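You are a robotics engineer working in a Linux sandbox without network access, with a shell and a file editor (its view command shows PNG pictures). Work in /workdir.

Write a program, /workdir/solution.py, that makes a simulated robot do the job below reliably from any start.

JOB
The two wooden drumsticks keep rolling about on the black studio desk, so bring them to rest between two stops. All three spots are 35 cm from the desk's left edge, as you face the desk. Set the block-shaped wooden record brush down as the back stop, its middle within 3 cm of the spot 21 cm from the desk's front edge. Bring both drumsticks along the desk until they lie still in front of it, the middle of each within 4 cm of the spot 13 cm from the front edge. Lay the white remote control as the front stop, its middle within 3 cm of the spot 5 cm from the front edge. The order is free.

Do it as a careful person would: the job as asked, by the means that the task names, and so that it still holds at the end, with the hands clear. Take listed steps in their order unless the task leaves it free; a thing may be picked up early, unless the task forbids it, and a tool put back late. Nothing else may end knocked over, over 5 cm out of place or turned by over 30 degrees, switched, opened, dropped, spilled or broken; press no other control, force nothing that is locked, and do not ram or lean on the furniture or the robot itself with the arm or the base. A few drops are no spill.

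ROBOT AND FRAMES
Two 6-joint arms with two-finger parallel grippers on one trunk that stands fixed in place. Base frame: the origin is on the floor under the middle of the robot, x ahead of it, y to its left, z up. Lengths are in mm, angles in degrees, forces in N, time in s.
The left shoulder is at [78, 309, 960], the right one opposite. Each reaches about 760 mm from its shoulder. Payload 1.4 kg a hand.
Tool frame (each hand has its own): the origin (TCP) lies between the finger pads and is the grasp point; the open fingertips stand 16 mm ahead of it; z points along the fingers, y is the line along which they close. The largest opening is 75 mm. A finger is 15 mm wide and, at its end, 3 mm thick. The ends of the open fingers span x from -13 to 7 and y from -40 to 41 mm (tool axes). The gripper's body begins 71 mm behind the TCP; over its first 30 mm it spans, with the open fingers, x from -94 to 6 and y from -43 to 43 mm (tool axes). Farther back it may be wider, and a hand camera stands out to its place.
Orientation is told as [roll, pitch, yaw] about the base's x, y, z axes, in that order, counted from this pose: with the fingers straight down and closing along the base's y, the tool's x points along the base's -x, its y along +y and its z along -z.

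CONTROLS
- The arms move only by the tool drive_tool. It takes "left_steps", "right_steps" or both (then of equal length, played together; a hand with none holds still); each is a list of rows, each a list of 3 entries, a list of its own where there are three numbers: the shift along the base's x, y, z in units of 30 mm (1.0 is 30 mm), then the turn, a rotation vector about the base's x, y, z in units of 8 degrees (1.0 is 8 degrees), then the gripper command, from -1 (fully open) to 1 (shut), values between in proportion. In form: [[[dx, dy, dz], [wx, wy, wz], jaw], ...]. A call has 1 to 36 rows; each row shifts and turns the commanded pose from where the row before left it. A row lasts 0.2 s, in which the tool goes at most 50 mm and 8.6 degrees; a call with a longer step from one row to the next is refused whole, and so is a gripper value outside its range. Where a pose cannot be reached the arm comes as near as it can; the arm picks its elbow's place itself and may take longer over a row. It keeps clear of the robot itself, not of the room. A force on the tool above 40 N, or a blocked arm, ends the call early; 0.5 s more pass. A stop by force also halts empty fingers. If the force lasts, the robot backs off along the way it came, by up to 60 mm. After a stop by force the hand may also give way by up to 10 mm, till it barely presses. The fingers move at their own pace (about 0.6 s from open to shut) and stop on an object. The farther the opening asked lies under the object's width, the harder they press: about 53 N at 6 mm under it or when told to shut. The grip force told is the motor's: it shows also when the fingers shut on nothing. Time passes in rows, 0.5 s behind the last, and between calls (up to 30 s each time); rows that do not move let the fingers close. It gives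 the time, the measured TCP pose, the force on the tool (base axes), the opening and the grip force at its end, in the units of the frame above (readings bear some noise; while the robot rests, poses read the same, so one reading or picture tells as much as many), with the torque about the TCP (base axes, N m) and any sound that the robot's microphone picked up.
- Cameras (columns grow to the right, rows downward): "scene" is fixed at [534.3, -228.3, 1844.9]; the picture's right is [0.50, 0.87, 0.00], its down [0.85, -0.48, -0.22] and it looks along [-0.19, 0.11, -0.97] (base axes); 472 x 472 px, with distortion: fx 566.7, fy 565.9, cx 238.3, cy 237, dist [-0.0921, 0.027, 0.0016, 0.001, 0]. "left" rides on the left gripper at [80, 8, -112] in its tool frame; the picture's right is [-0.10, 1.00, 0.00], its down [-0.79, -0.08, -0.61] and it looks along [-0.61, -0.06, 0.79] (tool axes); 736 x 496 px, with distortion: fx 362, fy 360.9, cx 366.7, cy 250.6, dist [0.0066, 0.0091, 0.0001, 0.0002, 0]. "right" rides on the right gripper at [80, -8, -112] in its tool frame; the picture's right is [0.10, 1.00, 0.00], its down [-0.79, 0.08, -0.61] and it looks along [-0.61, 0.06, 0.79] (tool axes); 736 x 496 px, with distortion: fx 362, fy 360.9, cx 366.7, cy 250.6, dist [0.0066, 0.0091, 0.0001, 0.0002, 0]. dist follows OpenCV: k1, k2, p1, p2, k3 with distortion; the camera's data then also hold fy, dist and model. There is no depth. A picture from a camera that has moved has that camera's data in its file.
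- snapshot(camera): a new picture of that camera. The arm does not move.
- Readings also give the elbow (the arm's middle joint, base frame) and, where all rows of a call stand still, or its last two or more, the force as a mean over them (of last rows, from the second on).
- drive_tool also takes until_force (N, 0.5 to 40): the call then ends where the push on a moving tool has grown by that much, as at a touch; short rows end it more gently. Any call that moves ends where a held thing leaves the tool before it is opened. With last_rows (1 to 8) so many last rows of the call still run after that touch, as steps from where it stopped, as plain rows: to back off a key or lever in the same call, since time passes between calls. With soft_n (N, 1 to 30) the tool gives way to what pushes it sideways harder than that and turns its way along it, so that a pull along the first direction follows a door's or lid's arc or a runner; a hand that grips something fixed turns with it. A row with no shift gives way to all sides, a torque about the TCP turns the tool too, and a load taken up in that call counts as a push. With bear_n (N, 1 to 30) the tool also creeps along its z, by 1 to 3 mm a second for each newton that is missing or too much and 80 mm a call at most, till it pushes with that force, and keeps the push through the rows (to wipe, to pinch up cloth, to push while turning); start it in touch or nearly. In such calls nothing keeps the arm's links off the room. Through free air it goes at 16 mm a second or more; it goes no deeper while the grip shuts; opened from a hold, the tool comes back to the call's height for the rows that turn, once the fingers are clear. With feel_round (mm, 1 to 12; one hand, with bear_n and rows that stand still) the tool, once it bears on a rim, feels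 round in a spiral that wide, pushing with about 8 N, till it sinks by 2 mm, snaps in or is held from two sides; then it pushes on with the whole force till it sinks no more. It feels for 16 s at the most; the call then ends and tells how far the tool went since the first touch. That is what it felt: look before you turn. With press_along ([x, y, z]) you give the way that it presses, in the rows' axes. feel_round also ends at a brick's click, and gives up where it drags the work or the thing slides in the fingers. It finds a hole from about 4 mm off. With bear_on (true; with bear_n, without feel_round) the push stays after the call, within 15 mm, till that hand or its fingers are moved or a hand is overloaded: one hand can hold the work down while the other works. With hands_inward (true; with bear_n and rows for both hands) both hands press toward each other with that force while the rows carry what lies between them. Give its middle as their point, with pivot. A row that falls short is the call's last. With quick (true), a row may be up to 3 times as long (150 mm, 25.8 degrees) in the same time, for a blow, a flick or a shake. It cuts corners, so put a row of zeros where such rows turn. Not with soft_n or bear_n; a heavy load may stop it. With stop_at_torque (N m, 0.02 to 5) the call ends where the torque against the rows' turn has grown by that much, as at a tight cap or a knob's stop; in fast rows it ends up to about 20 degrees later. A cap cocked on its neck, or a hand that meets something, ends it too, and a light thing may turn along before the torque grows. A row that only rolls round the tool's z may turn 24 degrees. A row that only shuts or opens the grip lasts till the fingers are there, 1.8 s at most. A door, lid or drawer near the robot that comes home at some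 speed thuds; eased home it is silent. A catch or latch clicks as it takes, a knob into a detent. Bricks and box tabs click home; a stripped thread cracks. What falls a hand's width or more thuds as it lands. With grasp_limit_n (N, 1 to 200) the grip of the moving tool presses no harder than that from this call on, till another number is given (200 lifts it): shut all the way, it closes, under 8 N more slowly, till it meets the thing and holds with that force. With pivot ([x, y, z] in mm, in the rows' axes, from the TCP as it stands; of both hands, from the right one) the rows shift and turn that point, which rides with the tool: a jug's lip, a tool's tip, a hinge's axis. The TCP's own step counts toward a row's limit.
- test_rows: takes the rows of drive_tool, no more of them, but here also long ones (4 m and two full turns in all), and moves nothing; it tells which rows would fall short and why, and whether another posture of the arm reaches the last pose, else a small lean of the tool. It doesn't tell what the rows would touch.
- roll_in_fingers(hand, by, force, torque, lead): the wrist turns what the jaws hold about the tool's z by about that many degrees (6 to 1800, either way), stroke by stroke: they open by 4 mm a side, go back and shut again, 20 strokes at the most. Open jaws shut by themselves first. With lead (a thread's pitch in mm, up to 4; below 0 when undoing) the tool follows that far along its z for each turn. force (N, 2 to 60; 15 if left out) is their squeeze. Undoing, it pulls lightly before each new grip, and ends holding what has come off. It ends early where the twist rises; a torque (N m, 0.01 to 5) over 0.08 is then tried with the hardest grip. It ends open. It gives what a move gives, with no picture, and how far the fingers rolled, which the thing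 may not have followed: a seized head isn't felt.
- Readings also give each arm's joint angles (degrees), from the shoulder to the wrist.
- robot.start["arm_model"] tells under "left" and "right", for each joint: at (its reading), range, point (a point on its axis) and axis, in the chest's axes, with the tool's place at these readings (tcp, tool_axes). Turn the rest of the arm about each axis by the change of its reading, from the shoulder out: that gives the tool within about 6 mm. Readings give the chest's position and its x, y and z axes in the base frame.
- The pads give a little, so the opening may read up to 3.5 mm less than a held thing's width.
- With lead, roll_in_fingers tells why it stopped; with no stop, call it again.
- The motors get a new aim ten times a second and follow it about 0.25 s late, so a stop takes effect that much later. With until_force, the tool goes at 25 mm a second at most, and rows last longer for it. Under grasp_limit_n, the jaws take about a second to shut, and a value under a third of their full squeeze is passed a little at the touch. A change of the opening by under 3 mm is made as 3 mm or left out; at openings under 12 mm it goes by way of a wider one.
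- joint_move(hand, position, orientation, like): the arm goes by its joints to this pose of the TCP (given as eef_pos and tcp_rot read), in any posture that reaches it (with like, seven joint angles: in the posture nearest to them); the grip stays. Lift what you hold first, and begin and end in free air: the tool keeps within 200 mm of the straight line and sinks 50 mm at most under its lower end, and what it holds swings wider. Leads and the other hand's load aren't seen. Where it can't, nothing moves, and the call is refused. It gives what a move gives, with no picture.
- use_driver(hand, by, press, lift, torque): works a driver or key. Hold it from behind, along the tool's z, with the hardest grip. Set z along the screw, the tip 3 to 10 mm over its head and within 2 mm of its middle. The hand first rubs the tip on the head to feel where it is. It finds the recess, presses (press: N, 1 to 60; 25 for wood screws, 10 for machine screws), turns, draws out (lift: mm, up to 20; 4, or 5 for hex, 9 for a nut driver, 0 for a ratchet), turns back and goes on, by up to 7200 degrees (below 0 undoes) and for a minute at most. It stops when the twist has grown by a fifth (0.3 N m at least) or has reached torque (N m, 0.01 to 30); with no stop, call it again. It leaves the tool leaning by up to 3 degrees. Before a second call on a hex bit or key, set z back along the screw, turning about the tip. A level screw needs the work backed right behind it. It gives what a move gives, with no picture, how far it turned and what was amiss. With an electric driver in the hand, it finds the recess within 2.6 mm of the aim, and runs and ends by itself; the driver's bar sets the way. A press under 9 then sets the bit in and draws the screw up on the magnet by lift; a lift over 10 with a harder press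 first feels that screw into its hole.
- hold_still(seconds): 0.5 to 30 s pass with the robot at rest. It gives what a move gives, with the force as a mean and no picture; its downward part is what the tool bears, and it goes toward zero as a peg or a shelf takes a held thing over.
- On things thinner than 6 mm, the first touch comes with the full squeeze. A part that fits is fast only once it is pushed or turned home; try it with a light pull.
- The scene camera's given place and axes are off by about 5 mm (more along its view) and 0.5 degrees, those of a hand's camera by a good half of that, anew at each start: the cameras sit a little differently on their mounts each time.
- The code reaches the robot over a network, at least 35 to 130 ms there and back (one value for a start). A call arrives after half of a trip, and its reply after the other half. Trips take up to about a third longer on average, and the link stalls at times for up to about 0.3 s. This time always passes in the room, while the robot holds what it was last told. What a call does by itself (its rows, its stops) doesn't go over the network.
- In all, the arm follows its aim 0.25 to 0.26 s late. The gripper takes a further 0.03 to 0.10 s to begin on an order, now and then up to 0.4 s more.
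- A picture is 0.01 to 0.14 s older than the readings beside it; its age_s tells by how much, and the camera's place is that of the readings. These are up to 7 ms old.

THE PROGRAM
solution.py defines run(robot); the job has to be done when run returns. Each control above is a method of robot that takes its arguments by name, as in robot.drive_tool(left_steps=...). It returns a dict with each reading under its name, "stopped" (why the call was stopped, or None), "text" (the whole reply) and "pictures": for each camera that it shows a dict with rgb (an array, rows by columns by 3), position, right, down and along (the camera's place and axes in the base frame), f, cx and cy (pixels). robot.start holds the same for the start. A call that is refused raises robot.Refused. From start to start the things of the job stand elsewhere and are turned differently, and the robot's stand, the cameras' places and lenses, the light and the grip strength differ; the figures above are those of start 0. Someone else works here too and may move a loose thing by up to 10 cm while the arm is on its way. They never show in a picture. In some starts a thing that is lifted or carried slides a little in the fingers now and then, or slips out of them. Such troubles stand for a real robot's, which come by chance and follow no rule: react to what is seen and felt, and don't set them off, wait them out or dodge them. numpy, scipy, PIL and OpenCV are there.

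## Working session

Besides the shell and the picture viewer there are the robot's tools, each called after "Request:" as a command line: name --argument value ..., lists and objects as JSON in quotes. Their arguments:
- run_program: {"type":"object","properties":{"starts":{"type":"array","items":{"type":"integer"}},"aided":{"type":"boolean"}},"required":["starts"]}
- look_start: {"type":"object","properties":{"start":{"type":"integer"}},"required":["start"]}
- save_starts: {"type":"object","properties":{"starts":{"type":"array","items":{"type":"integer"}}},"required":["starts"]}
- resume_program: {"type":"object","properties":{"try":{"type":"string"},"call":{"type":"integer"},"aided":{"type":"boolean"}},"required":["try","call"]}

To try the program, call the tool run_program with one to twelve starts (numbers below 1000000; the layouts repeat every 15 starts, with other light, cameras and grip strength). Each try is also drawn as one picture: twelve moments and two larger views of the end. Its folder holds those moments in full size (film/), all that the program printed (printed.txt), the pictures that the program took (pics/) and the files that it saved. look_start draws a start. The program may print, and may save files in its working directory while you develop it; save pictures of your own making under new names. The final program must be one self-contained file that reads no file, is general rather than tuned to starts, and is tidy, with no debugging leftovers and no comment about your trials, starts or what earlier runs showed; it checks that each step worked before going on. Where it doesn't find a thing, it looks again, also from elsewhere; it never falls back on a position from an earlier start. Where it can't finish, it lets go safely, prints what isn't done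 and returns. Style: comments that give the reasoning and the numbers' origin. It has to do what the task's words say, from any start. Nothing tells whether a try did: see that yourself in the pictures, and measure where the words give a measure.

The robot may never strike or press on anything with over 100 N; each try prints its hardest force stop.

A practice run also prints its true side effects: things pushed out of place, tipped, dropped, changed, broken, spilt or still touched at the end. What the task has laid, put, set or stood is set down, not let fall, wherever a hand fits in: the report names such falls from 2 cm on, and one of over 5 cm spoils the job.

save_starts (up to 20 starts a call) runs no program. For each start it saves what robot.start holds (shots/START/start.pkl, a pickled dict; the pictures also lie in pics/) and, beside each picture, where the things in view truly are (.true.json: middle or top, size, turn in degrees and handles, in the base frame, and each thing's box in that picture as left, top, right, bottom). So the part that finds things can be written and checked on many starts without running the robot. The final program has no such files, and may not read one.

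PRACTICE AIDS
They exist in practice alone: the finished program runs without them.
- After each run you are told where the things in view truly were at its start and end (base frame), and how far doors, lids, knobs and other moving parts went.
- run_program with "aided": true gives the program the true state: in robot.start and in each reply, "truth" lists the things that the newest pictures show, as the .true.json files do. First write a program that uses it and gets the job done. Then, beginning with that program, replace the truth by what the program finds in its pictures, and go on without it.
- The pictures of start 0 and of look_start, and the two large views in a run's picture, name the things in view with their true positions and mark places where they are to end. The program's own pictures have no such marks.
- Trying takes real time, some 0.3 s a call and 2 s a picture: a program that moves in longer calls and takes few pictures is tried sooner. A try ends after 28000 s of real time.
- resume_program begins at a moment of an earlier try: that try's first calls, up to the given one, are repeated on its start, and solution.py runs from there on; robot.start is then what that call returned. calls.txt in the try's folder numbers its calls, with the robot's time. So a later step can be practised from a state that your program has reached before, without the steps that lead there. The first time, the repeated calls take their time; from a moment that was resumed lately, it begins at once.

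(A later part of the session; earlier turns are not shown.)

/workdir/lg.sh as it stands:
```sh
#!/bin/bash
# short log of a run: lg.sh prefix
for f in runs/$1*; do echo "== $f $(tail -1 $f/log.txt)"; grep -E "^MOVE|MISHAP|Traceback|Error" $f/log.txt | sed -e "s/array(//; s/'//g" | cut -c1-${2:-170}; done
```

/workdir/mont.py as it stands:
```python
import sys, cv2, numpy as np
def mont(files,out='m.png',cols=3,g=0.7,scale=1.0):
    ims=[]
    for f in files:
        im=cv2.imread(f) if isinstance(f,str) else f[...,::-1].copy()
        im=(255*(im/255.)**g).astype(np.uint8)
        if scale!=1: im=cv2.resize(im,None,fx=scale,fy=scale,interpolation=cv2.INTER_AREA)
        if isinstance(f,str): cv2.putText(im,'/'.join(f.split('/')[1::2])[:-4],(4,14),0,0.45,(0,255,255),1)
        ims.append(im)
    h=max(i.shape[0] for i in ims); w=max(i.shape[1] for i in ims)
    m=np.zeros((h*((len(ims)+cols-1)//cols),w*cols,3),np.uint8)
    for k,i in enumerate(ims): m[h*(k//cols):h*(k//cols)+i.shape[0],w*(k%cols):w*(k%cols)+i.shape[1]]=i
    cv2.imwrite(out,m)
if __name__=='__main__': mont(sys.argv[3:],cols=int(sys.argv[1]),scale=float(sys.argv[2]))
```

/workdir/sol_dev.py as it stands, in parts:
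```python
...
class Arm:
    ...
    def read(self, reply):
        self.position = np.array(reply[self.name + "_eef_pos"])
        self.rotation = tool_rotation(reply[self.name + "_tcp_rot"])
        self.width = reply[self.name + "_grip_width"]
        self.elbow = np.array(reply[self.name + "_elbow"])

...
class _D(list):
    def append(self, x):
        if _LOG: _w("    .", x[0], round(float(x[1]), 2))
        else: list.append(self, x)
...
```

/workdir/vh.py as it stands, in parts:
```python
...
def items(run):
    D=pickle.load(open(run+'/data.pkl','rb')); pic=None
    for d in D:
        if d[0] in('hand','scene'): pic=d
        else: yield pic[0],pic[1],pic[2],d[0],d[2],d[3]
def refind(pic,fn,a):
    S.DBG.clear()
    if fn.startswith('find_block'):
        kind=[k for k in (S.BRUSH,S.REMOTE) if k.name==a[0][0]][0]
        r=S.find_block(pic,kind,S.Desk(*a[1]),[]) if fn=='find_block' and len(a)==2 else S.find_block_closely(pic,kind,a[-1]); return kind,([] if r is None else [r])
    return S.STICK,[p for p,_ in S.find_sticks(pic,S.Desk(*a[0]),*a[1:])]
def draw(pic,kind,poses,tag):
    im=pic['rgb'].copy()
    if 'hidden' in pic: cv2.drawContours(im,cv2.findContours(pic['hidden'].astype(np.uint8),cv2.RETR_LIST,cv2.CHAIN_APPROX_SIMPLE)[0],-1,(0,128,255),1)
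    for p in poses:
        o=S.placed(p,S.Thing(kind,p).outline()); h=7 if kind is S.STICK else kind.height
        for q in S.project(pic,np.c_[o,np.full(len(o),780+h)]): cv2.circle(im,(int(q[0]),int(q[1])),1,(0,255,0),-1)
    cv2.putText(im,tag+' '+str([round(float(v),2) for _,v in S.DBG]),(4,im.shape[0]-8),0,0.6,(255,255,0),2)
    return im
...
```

```bash
cd /workdir; ./lg.sh 011 150 | sed -e 's/MOVE (//' ; for f in runs/011*; do echo -n "$(basename $f): "; grep -o -E "drum\[[-0-9, ]+\]" $f/log.txt | awk -F', ' '{print $3}' | tr -d ']' | sort | uniq -c | tr '\n' ' '; echo; done
```

```text
== runs/011_start128 END calls 171 pics 41 real 335
record brush, [  -1., -180.,   20.,    0.]), [(491.5,-80.1,88.9), (557.6,-68.5,89.8)], 0.0, None)
record brush, [  -1., -180.,   16.,  -10.]), [(558.4,-148.8,88.5), (557.6,-68.5,89.8)], 0.0, None)
drumstick, [ -1.,   0., -20.,   0.]), [(426.2,-298.7,89.4), (426.2,-298.7,89.4), (493.7,-299.0,89.8), (494.6,-68.3,89.8)], 0.0, None)
drumstick, [ -1.,   0., -12.,   0.]), [(381.2,-299.3,89.4), (381.2,-299.3,89.4), (459.7,-299.6,89.8), (460.6,-68.1,89.8)], 0.0, None)
drumstick, [ -1.,   0., -12.,   0.]), [(447.5,-62.9,89.3), (447.5,-62.9,89.3), (460.6,-63.0,89.8), (460.6,-68.1,89.8)], 0.0, None)
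remote control, [   1., -180.,  -20.,    0.]), [(388.4,86.2,109.7), (397.6,-67.9,89.8)], 0.0, None)
MOVE None
== runs/011_start129 END calls 164 pics 41 real 322
record brush, [  -1., -180.,   20.,    0.]), [(495.0,-68.0,89.4), (554.5,-42.5,90.3)], 0.0, None)
drumstick, [ -1.,   0., -20.,   0.]), [(435.0,-261.3,94.2), (435.0,-261.3,94.2), (492.6,-261.0,90.3), (491.5,-42.8,90.3)], 0.0, None)
drumstick, [ -1.,   0., -16., -50.]), [(480.7,-47.5,90.0), (480.7,-47.5,90.0), (491.5,-47.4,90.3), (491.5,-42.8,90.3)], 0.0, None)
drumstick, [ -1.,   0., -16.,   0.]), [(380.0,-279.0,89.8), (380.0,-279.0,89.8), (458.7,-278.6,90.3), (457.5,-43.0,90.3)], 0.0, None)
remote control, [   1., -180.,  -16.,    0.]), [(388.8,231.7,109.6), (394.5,-43.3,90.3)], 0.0, None)
MOVE None
== runs/011_start130 END calls 228 pics 56 real 399
record brush, [ -1.,   0., -28.,   0.]), [(371.2,-42.9,90.7), (556.2,-109.0,90.1)], 0.0, None)
  MISHAP in look_closely the hands camera does not find the record brush where it was
record brush, [ -1.,   0., -28., -10.]), [(459.6,-3.6,86.8), (556.2,-109.0,90.1)], 0.0, None)
drumstick, [ -1.,   0., -12.,   0.]), [(428.6,-347.3,89.6), (428.6,-347.3,89.6), (493.4,-347.2,90.1), (493.2,-109.1,90.1)], 0.0, None)
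drumstick, [ -1.,   0., -12.,   0.]), [(481.7,-105.8,90.6), (481.7,-105.8,90.6), (493.1,-105.8,90.1), (493.2,-109.1,90.1)], 0.0, None)
remote control, [   1., -180.,   -8.,    0.]), [(418.1,118.9,109.6), (401.0,33.3,90.1)], 0.0, drumstick)
drumstick, [-1.,  0., -8.,  0.]), [(380.5,-340.5,84.8), (380.5,-290.5,84.8), (459.4,-290.4,90.1), (459.2,-109.1,90.1)], 0.0, None)
drumstick, [-1.,  0., -8.,  0.]), [(438.4,-109.0,90.1), (438.4,-109.0,90.1), (459.2,-109.0,90.1), (459.2,-109.1,90.1)], 0.0, None)
remote control, [ -1.,   0., -16.,   0.]), [(401.7,34.7,89.3), (396.2,-109.2,90.1)], 0.0, None)
MOVE None
== runs/011_start131 END calls 203 pics 47 real 366
record brush, [   1., -180.,  -24.,    0.]), [(520.7,68.0,90.2), (496.1,57.1,90.5)], 0.0, record brush)
record brush, [ -1.,   0., -32., -10.]), [(489.0,57.2,92.6), (555.2,-59.8,90.5)], 0.0, None)
drumstick, [ -1.,   0., -20.,   0.]), [(438.1,-297.5,90.1), (438.1,-297.5,90.1), (494.4,-297.0,90.5), (492.2,-60.4,90.5)], 0.0, None)
drumstick, [ -1.,   0., -20.,   0.]), [(483.4,-54.3,90.6), (483.4,-54.3,90.6), (492.1,-54.2,90.5), (492.2,-60.4,90.5)], 0.0, None)
drumstick, [ -1.,   0., -12.,   0.]), [(373.6,-243.8,93.1), (373.6,-243.8,93.1), (459.9,-243.0,90.5), (458.2,-60.8,90.5)], 0.0, None)
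remote control, [   1., -180.,  -20.,    0.]), [(385.4,173.1,110.2), (395.2,-61.3,90.5)], 0.0, None)
MOVE None
== runs/011_start132 END calls 154 pics 34 real 306
record brush, [  -1., -180.,   20.,  -10.]), [(531.4,-38.7,89.3), (558.7,-101.7,90.6)], 0.0, None)
drumstick, [ -1.,   0., -16.,   0.]), [(447.6,-316.4,82.9), (447.0,-266.4,82.9), (497.5,-265.9,90.6), (495.7,-102.3,90.6)], 0.0, None)
drumstick, [-1.,  0., -8.,  0.]), [(386.3,-341.5,90.2), (386.3,-341.5,90.2), (464.2,-340.7,90.6), (461.7,-102.7,90.6)], 0.0, None)
remote control, [   1., -180.,  -24.,    0.]), [(388.5,141.2,110.2), (398.7,-103.4,90.6)], 0.0, None)
MOVE None
== runs/011_start133 END calls 174 pics 42 real 336
record brush, [ -1.,   0., -32., -10.]), [(475.9,60.6,90.0), (556.7,-61.2,90.2)], 0.0, None)
drumstick, [ -1.,   0., -20.,   0.]), [(441.1,-260.7,97.4), (441.1,-260.7,97.4), (494.3,-260.5,90.2), (493.7,-61.4,90.2)], 0.0, None)
drumstick, [ -1.,   0., -12.,   0.]), [(386.7,-298.9,89.7), (386.4,-198.9,89.7), (460.1,-198.7,90.2), (459.7,-61.5,90.2)], 0.0, None)
  MISHAP in watch a drumstick has moved
drumstick, [ -1.,   0., -16., -50.]), [(502.1,-55.6,90.3), (502.1,-55.6,90.3), (493.7,-55.6,90.2), (493.7,-61.4,90.2)], 0.0, None)
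remote control, [   1., -180.,  -20.,    0.]), [(382.7,140.4,110.4), (396.7,-61.7,90.2)], 0.0, None)
MOVE None
== runs/011_start134 END calls 223 pics 52 real 399
record brush, [  -1., -180.,   20.,    0.]), [(471.6,-92.8,89.1), (557.9,-65.0,90.3)], 0.0, None)
drumstick, [ -1.,   0., -20.,   0.]), [(429.2,-300.5,90.0), (429.2,-300.5,90.0), (496.2,-300.2,90.3), (494.9,-65.3,90.3)], 0.0, None)
drumstick, [ -1.,   0., -20.,   0.]), [(486.6,-64.0,90.0), (486.6,-64.0,90.0), (494.9,-64.0,90.3), (494.9,-65.3,90.3)], 0.0, None)
remote control, [   1., -180.,   -4.,    0.]), [(410.3,174.5,109.9), (402.2,76.7,90.3)], 0.0, drumstick)
drumstick, [ -1.,   0., -12.,   0.]), [(383.1,-265.7,88.8), (383.1,-265.7,88.8), (462.0,-265.3,90.3), (460.9,-65.5,90.3)], 0.0, None)
drumstick, [ -1.,   0., -12.,   0.]), [(443.8,-67.1,90.4), (443.8,-67.1,90.4), (460.9,-67.0,90.3), (460.9,-65.5,90.3)], 0.0, None)
remote control, [   1., -180.,  -20.,    0.]), [(400.8,77.0,90.5), (397.9,-65.8,90.3)], 0.0, None)
MOVE None
== runs/011_start138 END calls 198 pics 47 real 357
record brush, [ -1.,   0., -32., -20.]), [(519.5,16.7,90.5), (553.9,-46.6,90.8)], 0.0, None)
drumstick, [ -1.,   0., -16., -50.]), [(423.7,-265.4,88.8), (423.7,-265.4,88.8), (493.9,-264.4,90.8), (490.9,-47.5,90.8)], 0.0, None)
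drumstick, [ -1.,   0., -16., -50.]), [(482.2,-45.8,90.5), (482.2,-45.8,90.5), (490.9,-45.7,90.8), (490.9,-47.5,90.8)], 0.0, None)
drumstick, [ -1.,   0., -16.,   0.]), [(384.6,-280.7,90.3), (384.6,-280.7,90.3), (460.2,-279.6,90.8), (456.9,-47.9,90.8)], 0.0, None)
drumstick, [ -1.,   0., -16.,   0.]), [(439.8,-45.3,89.3), (439.8,-45.3,89.3), (456.8,-45.1,90.8), (456.9,-47.9,90.8)], 0.0, None)
remote control, [   1., -180.,  -20.,    0.]), [(394.8,201.5,110.5), (393.9,-48.8,90.8)], 0.0, None)
MOVE None
== runs/011_start140 END calls 260 pics 58 real 409
record brush, [  -1., -180.,   24.,  -20.]), [(553.0,-8.5,90.0), (554.3,-60.2,90.5)], 0.0, None)
drumstick, [ -1.,   0., -20.,   0.]), [(426.1,-293.0,90.1), (426.1,-293.0,90.1), (493.2,-292.5,90.5), (491.3,-60.7,90.5)], 0.0, None)
drumstick, [ -1.,   0., -20.,   0.]), [(479.8,-52.5,89.8), (479.8,-52.5,89.8), (491.3,-52.4,90.5), (491.3,-60.7,90.5)], 0.0, None)
drumstick, [ -1.,   0., -20.,   0.]), [(481.9,-62.5,90.0), (481.9,-62.5,90.0), (491.4,-62.4,90.5), (491.3,-60.7,90.5)], 0.0, None)
drumstick, [ -1.,   0., -12.,   0.]), [(380.9,-294.0,90.1), (380.9,-294.0,90.1), (459.2,-293.4,90.5), (457.3,-60.9,90.5)], 0.0, None)
drumstick, [ -1.,   0., -12.,   0.]), [(437.9,-51.3,89.6), (437.9,-51.3,89.6), (457.3,-51.2,90.5), (457.3,-60.9,90.5)], 0.0, None)
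drumstick, [ -1.,   0., -12.,   0.]), [(444.6,-66.5,89.8), (444.6,-66.5,89.8), (457.4,-66.4,90.5), (457.3,-60.9,90.5)], 0.0, None)
remote control, [   1., -180.,  -20.,    0.]), [(376.7,106.4,110.4), (394.3,-61.4,90.5)], 0.0, None)
MOVE None
== runs/011_start141 END calls 170 pics 40 real 307
record brush, [   1., -180.,  -24.,    0.]), [(538.5,73.7,88.6), (516.6,34.7,89.9)], 0.0, record brush)
record brush, [ -1.,   0., -32., -10.]), [(510.2,30.2,88.3), (555.5,-52.9,89.9)], 0.0, None)
drumstick, [ -1.,   0., -20.,   0.]), [(437.0,-222.5,81.5), (437.0,-222.5,81.5), (492.3,-222.6,89.9), (492.5,-52.8,89.9)], 0.0, None)
drumstick, [ -1.,   0., -16.,   0.]), [(380.9,-292.5,89.8), (380.9,-242.5,89.8), (458.3,-242.6,89.9), (458.5,-52.8,89.9)], 0.0, None)
remote control, [   1., -180.,  -20.,    0.]), [(382.1,152.4,109.6), (395.5,-52.7,89.9)], 0.0, None)
MOVE None
011_start128:      78 787       4 788 
011_start129:      82 787 
011_start130:     108 787       4 788 
011_start131:      90 787       4 788 
011_start132:      68 787 
011_start133:      79 787       5 788 
011_start134:     102 787       2 788 
011_start138:      92 787       2 788 
011_start140:     115 787       1 788 
011_start141:      79 787       1 788 
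```

```bash
cd /workdir && cat > seg.py <<'E'
import sys,re,glob
# seg.py run moveindex [tail]  : the log of one move
L=open(glob.glob('runs/'+sys.argv[1]+'*')[0]+'/log.txt').read().split('\nMOVE')
t=('MOVE'+L[int(sys.argv[2])]).split('\n')
t=[l[:190] for l in t if not l.startswith(('    .','left_','right_'))]
print('\n'.join(t[:1]+t[1:][-int(sys.argv[3]):] if len(sys.argv)>3 else t))
E
python3 seg.py 011_start130 6 17; python3 seg.py 011_start140 5 17; python3 seg.py 011_start140 6 ; python3 seg.py 011_start133 3 22
```

```text
MOVE ('drumstick', array([-1.,  0., -8.,  0.]), ['(380.5,-340.5,84.8)', '(380.5,-290.5,84.8)', '(459.4,-290.4,90.1)', '(459.2,-109.1,90.1)'], 0.0, None)
  #167 t257 r [ 469.2 -110.2  797.8] lag [ 9.4 -5.6 10. ] [-1.2 -1.8 -0.1] w 13.7 F [ 3 -2  0]
  #168 t258 r [ 468.1 -109.3  798.3] lag [14.8 -5.2 10.5] [-1.1 -3.   0. ] w 13.7 F [7 1 4]
  #169 t259 r [ 463.8 -106.5  798.4] lag [16.3 -2.3 10.6] [-0.8 -3.5  0.1] w 13.7 F [7 1 2]
  #170 t260 r [ 463.4 -106.7  798.4] lag [18.6 -0.5 10.6] [-0.5 -4.   0.2] w 13.7 F [6 2 3]
  #171 t260 r [ 462.4 -106.9  798.5] lag [20.1  1.2 10.7] [-0.3 -4.4  0.1] w 13.7 F [6 1 2]
  #172 snap42 scene velv[553, -105, 795]90 drum[491, -100, 787]91/t9 drum[463, -104, 788]90/t1 remo[402, 37, 787]0
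  WATCH (461.7,-106.6,90.0) -> (461.7,-106.6,90.0)
  #173 t263 r [ 459.5 -107.6  798.3] lag [19.7  3.1 10.5] [-0.  -4.4  0.1] w 13.7 F [4 2 3]
  #174 t264 r [ 452.2 -109.   798.4] lag [12.4  1.7  3.6] [-0.2 -2.6  0.2] w 13.7 F [2 0 2]
  #175 t265 r [ 451.4 -109.2  797.8] lag [11.6  1.5 11.7] [-0.2 -2.5  0.2] w 13.7 F [4 2 5]
  #176 t266 r [ 445.4 -110.9  798.3] lag [ 5.6 -0.2  1.1] [-0.5 -1.   0.2] w 13.7 F [ 2  0 -1]
  touch 1.6
  #177 t267 r [ 446.  -110.2  798.4] lag [6.2 0.5 1.2] [-0.3 -1.1  0.2] w 25.5 F [3 0 0]
  #178 t269 r [ 446.1 -120.4  855.4] lag [-2.7 -0.4 -6.4] [-0.9  0.7  0.1] w 25.5 F [ 4  2 -2]
  #179 t273 r [ 165.4 -396.7 1000.6] lag [0.4 3.3 0.6] [ 0.4  0.1 -0.3] w 25.5 F [ 0  2 -2]
  #180 snap43 scene velv[553, -105, 795]90 drum[491, -100, 787]91/t9 drum[438, -107, 787]90/t27 remo[402, 37, 787]0
SURVEY (350.7,240.7,0.1) reco(553.0,-109.6,88.5) drum(491.8,-101.9,90.8) drum(438.4,-109.0,90.1) remo(401.6,34.8,89.2)
MOVE ('drumstick', array([ -1.,   0., -12.,   0.]), ['(380.9,-294.0,90.1)', '(380.9,-294.0,90.1)', '(459.2,-293.4,90.5)', '(457.3,-60.9,90.5)'], 0.0, None)
  #163 t252 r [462.  -60.4 795.7] lag [10.4  1.3  5.3] [-0.6 -1.6 -0.2] w 13.7 F [8 3 3]
  #164 t253 r [461.6 -60.4 795.4] lag [13.7  1.7  5. ] [-0.3 -2.   0.1] w 13.7 F [6 2 3]
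  #165 t254 r [461.2 -60.4 795. ] lag [16.6  2.1  4.6] [-0.2 -2.5  0.2] w 13.7 F [6 2 3]
  #166 t254 r [461.  -60.5 795.1] lag [19.5  2.3  4.7] [-0.1 -3.2 -0.2] w 13.7 F [8 2 3]
  #167 t255 r [460.5 -60.6 794.9] lag [22.   2.5  4.5] [-0.  -3.6 -0.4] w 13.7 F [6 2 2]
  #168 snap37 scene velv[553, -54, 795]91 drum[492, -58, 787]91/t45 drum[463, -50, 787]89/t3 remo[381, 110, 787]20
  WATCH (461.1,-60.6,90.2) -> (461.1,-60.6,90.2)
  #169 t258 r [456.2 -59.3 794.8] lag [21.4  4.1  4.4] [-0.1 -3.9 -0.3] w 13.7 F [5 1 3]
  #170 t259 r [452.8 -59.3 795.3] lag [18.   4.1 -2.1] [-0.  -3.  -0.2] w 13.7 F [5 1 0]
  #171 t260 r [452.6 -59.1 794.9] lag [17.8  4.3  5.2] [-0.  -2.9 -0.2] w 13.7 F [5 0 2]
  #172 t261 r [448.3 -59.8 795.6] lag [13.5  3.6 -4.4] [-0.1 -2.1 -0.2] w 13.7 F [ 8  3 -2]
  touch 1.0
  #173 t262 r [447.2 -59.3 795.9] lag [12.4  4.1 -4.1] [-0.  -2.  -0.3] w 23.6 F [6 2 0]
  #174 t264 r [451.8 -69.6 850.3] lag [  0.7   4.  -11.8] [-1.3  0.7 -0.3] w 23.6 F [-4 -2 -2]
  #175 t269 r [ 168.7 -393.3  994.7] lag [ 3.7  6.7 -5.3] [ 0.1  0.1 -0.7] w 23.6 F [ 1  1 -2]
  #176 snap38 scene velv[553, -54, 795]91 drum[492, -58, 787]91/t45 drum[442, -51, 787]89/t18 remo[381, 110, 787]20
SURVEY (346.5,288.2,0.5) reco(547.7,-56.5,91.5) drum(487.1,-58.5,90.8) drum(437.9,-51.3,89.6) remo(376.5,107.1,110.4)
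MOVE ('drumstick', array([ -1.,   0., -12.,   0.]), ['(437.9,-51.3,89.6)', '(437.9,-51.3,89.6)', '(457.3,-51.2,90.5)', '(457.3,-60.9,90.5)'], 0.0, None)
  #177 t274 r [441.9 -60.4 852.5] lag [4.1 2.6 0.4] [-0.4 -0.4 -1.1] w 37.6 F [-5 -2  1]
  #178 snap39 right velv[553, -54, 795]91 drum[492, -58, 787]91/t45 drum[442, -51, 787]89/t18 remo[381, 110, 787]20
  CLOSE (0.0,1.1,-1.0)
  #179 t276 r [439.1 -55.5 824.4] lag [6.5 3.5 3.7] [-0.1 -0.8 -0.5] w 37.6 F [-3 -3  1]
  #180 t277 r [436.7 -56.6 819.7] lag [6.1 3.1 1.6] [-0.2 -0.6 -0.6] w 37.6 F [0 0 1]
  #181 snap40 right velv[553, -54, 795]91 drum[492, -58, 787]91/t45 drum[442, -51, 787]89/t18 remo[381, 110, 787]20
  CLOSE (0.0,-2.2,0.1)
  #182 t278 r [438.8 -52.  803.2] lag [5.9 3.5 2.7] [-0.1 -0.6 -0.4] w 37.6 F [-1 -2  2]
  #183 t280 r [440.1 -51.1 796.2] lag [7.2 4.4 8.8] [ 0.1 -0.9 -0.4] w 37.6 F [3 1 5]
  #184 t281 r [440.1 -51.1 796.6] lag [7.2 4.4 0.1] [ 0.1 -0.9 -0.4] w 37.6 F [2 1 1]
  touch -0.5
  #185 t283 r [438.7 -52.4 795.4] lag [ 5.8  3.1 -1.1] [-0.1 -0.4 -0.5] w 13.7 F [-6 -3  0]
  #186 t284 r [438.3 -51.9 795.4] lag [5.4 3.6 5.9] [-0.1 -0.4 -0.5] w 13.7 F [-1  0  3]
  #187 snap41 scene velv[553, -54, 795]91 drum[492, -58, 787]91/t45 drum[439, -51, 787]89/t10 remo[381, 110, 787]20
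  WATCH (437.3,-51.9,89.7) -> (437.3,-51.9,89.7)
  #188 t287 r [454.8 -48.1 795.3] lag [1.9 6.7 5.8] [-0.2 -0.3 -0.4] w 13.7 F [-8 -4  1]
  #189 t288 r [457.2 -49.1 795.6] lag [1.5 8.1 6.1] [ 0.2 -0.3 -0.5] w 13.7 F [3 3 1]
  #190 snap42 scene velv[553, -54, 795]91 drum[492, -58, 787]91/t45 drum[457, -47, 787]90/t10 remo[381, 110, 787]20
  WATCH (456.2,-49.1,90.4) -> (456.2,-49.1,90.4)
  #191 t290 r [459.2 -51.  795.5] lag [ 2.3 18.1  6. ] [ 1.6 -0.4 -0.1] w 13.7 F [7 8 2]
  #192 t292 r [462.  -58.3 795.3] lag [ 5.8 18.7  5.8] [ 2.4 -1.1  0.3] w 13.7 F [8 6 3]
  #193 t293 r [462.2 -59.6 795.2] lag [ 8.5 19.3  5.7] [ 2.5 -1.6  0.4] w 13.7 F [5 6 2]
  #194 t294 r [462.  -60.5 795.2] lag [10.9 19.3  5.7] [ 2.6 -2.   0.6] w 13.7 F [8 6 0]
  #195 t294 r [461.2 -61.1 794.7] lag [12.7 19.   5.2] [ 2.6 -2.3  0.7] w 13.5 F [-4 -1  2]
  #196 t295 r [461.2 -61.1 794.9] lag [14.6 18.9  5.4] [ 2.6 -2.4  0.8] w 13.5 F [4 4 2]
  #197 snap43 scene velv[553, -54, 795]91 drum[492, -58, 787]91/t45 drum[461, -57, 788]90/t12 remo[381, 110, 787]20
  WATCH (460.2,-61.1,90.6) -> (460.2,-61.1,90.6)
  #198 t298 r [460.2 -62.5 794.7] lag [16.4 17.3  5.2] [ 2.6 -2.7  0.7] w 13.5 F [5 3 4]
  #199 t299 r [456.7 -65.5 795.1] lag [12.9 14.3 -1.4] [ 1.9 -2.   0.6] w 13.5 F [4 2 0]
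  #200 t300 r [456.7 -65.5 794.8] lag [12.9 14.3  3.8] [ 1.9 -2.   0.6] w 13.5 F [2 3 2]
  #201 t301 r [453.  -67.9 795.6] lag [ 9.2 11.9 -3.6] [ 1.4 -1.1  0.5] w 13.7 F [ 4  2 -1]
  touch -1.0
  #202 t302 r [453.8 -68.8 795.8] lag [10.  11.  -3.4] [ 1.  -1.4  0.5] w 23.6 F [ 1  0 -1]
  #203 t304 r [454.7 -76.6 848.9] lag [ -1.1   5.1 -13.2] [-0.7  1.4 -0.1] w 23.6 F [ 2  2 -2]
  #204 t308 r [ 166.9 -394.   995.8] lag [ 1.9  6.  -4.2] [ 0.1  0.5 -0.5] w 23.6 F [ 0  2 -4]
  #205 snap44 scene velv[553, -54, 795]91 drum[492, -58, 787]91/t45 drum[449, -66, 787]90/t27 remo[381, 110, 787]20
SURVEY (346.5,288.2,0.5) reco(547.9,-56.4,91.3) drum(487.2,-58.5,90.8) drum(444.6,-66.5,89.8) remo(376.5,107.1,110.4)
MOVE ('drumstick', array([ -1.,   0., -12.,   0.]), ['(386.7,-298.9,89.7)', '(386.4,-198.9,89.7)', '(460.1,-198.7,90.2)', '(459.7,-61.5,90.2)'], 0.0, None)
  #100 t155 r [ 464.7 -130.4  795.2] lag [ 7.4 -6.5  5.1] [-1.6 -1.1 -0.2] w 13.6 F [ 5 -1  3]
  #101 t156 r [ 464.5 -130.4  795.3] lag [10.4 -6.7  5.2] [-1.6 -1.8 -0.2] w 13.6 F [6 1 4]
  #102 t157 r [ 464.2 -130.4  795.5] lag [13.1 -6.9  5.4] [-1.6 -2.4 -0.2] w 13.6 F [6 0 3]
  #103 t157 r [ 463.5 -129.8  795.7] lag [15.2 -6.5  5.6] [-1.7 -2.8 -0.2] w 13.6 F [8 2 2]
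  #104 snap26 scene velv[549, -51, 795]93 drum[487, -50, 787]91/t81 drum[469, -124, 788]90/t13 remo[379, 146, 787]20
  WATCH (463.2,-129.8,90.2) -> (463.2,-129.8,90.2)
  #105 t162 r [449.6 -63.4 795.6] lag [ 4.9 -8.4  5.5] [-1.7 -1.  -0.3] w 13.6 F [-6 -6  3]
  #106 t162 r [452.6 -60.3 795.5] lag [-0.4 -6.8  5.4] [-1.9  0.1 -0.2] w 13.6 F [-8 -6  2]
  #107 t163 r [455.8 -59.9 795.6] lag [-2.3 -5.5  5.5] [-1.8  0.4 -0.3] w 13.6 F [-8 -4  2]
  #108 t164 r [456.6 -60.4 795.5] lag [-4.5 -4.8  5.4] [-1.8  0.5 -0.4] w 13.6 F [-8 -4  2]
  #109 t164 r [458.7 -59.5 795.7] lag [-4.7 -3.1  5.6] [-1.6  0.4 -0.3] w 13.6 F [-6 -2  2]
  #110 snap27 scene velv[549, -51, 795]93 drum[487, -50, 787]91/t81 drum[462, -51, 787]90/t10 remo[379, 146, 787]20
  MISHAP in watch a drumstick has moved
  #111 t168 r [459.1 -59.4 795.7] lag [-4.3 -3.   5.6] [-1.5  0.3 -0.3] w 13.6 F [-6 -4  2]
  #112 t168 r [459.1 -59.  795.2] lag [-4.3 -2.6 10.7] [-1.5  0.4 -0.2] w 13.6 F [-5 -2  5]
  #113 t169 r [459.1 -58.7 795.9] lag [-4.3 -2.3  3.3] [-1.5  0.3 -0.2] w 13.6 F [-6 -3  2]
  touch -1.2
  #114 t170 r [461.6 -56.6 796.3] lag [-1.8 -0.2  3.7] [-1.  0.  0.] w 27.7 F [-5 -4  2]
  #115 t172 r [459.3 -58.  853.9] lag [ -2.3  -1.4 -11.1] [-1.5  0.9  0.1] w 27.6 F [-2  0 -2]
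  #116 t177 r [ 167.7 -397.7  996.1] lag [ 2.7  2.3 -3.9] [0.5 0.4 0.1] w 27.6 F [-1  3 -4]
  #117 snap28 scene velv[549, -51, 795]93 drum[499, -49, 787]90/t30 drum[463, -50, 787]90/t9 remo[379, 146, 787]20
SURVEY (354.6,288.2,0.2) reco(550.9,-56.3,92.3) drum(502.1,-55.6,90.3) drum(466.3,-55.5,90.2) remo(382.8,140.3,110.4)
```

```bash
cd /workdir && python3 - <<'E'
import vh,glob,numpy as np,sol_dev as S
from mont import mont
ims=[]
for cam,n,pic,fn,a,r in vh.items('runs/011_start133'):
    if n in (104,110) and fn=='find_sticks':
        print(n,[(np.round(p[:2],1),round(np.degrees(p[2]),1),pl) for p,pl in r]); k,poses=vh.refind(pic,fn,a); ims.append(vh.draw(pic,k,poses,str(n))[200:,100:400])
mont(ims,cols=2,scale=2,g=0.8)
E
grep -E "snap|MISHAP|CLOSE" runs/011_start128/log.txt | head -16 | cut -c1-150; grep -E "snap|MISHAP|CLOSE" runs/011_start130/log.txt | head -12 | cut -c1-150
```

```text
104 [(array([491.1, -57.7]), np.float64(-88.4), np.float64(2.5))]
110 [(array([479.4, -55.9]), np.float64(-85.0), np.float64(3.5))]
  #3 snap1 scene velv[494, -72, 795]90 drum[430, -292, 787]90 drum[385, -292, 787]90 remo[388, 96, 787]20
  #5 snap2 left velv[494, -72, 795]90 drum[430, -292, 787]90 drum[385, -292, 787]90 remo[388, 96, 787]20
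  CLOSE (8.7,-0.8,-1.0)
  #7 snap3 left velv[494, -72, 795]90 drum[430, -292, 787]90 drum[385, -292, 787]90 remo[388, 96, 787]20
  CLOSE (2.6,-0.7,0.1)
  #10 snap4 scene velv[494, -72, 795]90 drum[430, -292, 787]90 drum[385, -292, 787]90 remo[388, 96, 787]20
  #11 snap5 scene velv[494, -72, 795]90 drum[430, -292, 787]90 drum[385, -292, 787]90 remo[388, 96, 787]20
  #13 snap6 right velv[538, -116, 795]89 drum[430, -292, 787]90 drum[385, -292, 787]90 remo[388, 96, 787]20
  CLOSE (-33.0,-44.0,-3.2)
  #16 snap7 scene velv[562, -142, 795]89 drum[430, -292, 787]90 drum[385, -292, 787]90 remo[388, 96, 787]20
  #18 snap8 right velv[562, -142, 795]89 drum[430, -292, 787]90 drum[385, -292, 787]90 remo[388, 96, 787]20
  CLOSE (5.3,-2.5,-1.4)
  #21 snap9 right velv[562, -142, 795]89 drum[430, -292, 787]90 drum[385, -292, 787]90 remo[388, 96, 787]20
  CLOSE (42.1,-0.2,0.5)
  #28 snap10 scene velv[560, -139, 814]89 drum[430, -292, 787]90 drum[385, -292, 787]90 remo[388, 96, 787]20
  #30 snap11 scene velv[557, -60, 813]91/t1 drum[430, -292, 787]90 drum[385, -292, 787]90 remo[388, 96, 787]20
  #3 snap1 scene velv[373, -40, 795]90 drum[430, -343, 787]90 drum[383, -336, 787]85 remo[417, 120, 787]20
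  #5 snap2 left velv[373, -40, 795]90 drum[430, -343, 787]90 drum[383, -336, 787]85 remo[417, 120, 787]20
  CLOSE (-6.4,-2.7,-0.6)
  #7 snap3 left velv[373, -40, 795]90 drum[430, -343, 787]90 drum[383, -336, 787]85 remo[417, 120, 787]20
  CLOSE (-5.2,-0.4,-0.3)
  #10 snap4 scene velv[373, -40, 795]90 drum[430, -343, 787]90 drum[383, -336, 787]85 remo[417, 120, 787]20
  #11 snap5 scene velv[373, -40, 795]90 drum[430, -343, 787]90 drum[383, -336, 787]85 remo[417, 120, 787]20
  #13 snap6 right velv[459, 0, 795]87 drum[430, -343, 787]90 drum[383, -336, 787]85 remo[417, 120, 787]20
  MISHAP in look_closely the hand's camera does not find the record brush where it was
  #16 snap7 scene velv[459, 0, 795]87 drum[430, -343, 787]90 drum[383, -336, 787]85 remo[417, 120, 787]20
  #18 snap8 right velv[459, 0, 795]87 drum[430, -343, 787]90 drum[383, -336, 787]85 remo[417, 120, 787]20
  CLOSE (4.2,1.6,2.2)
```

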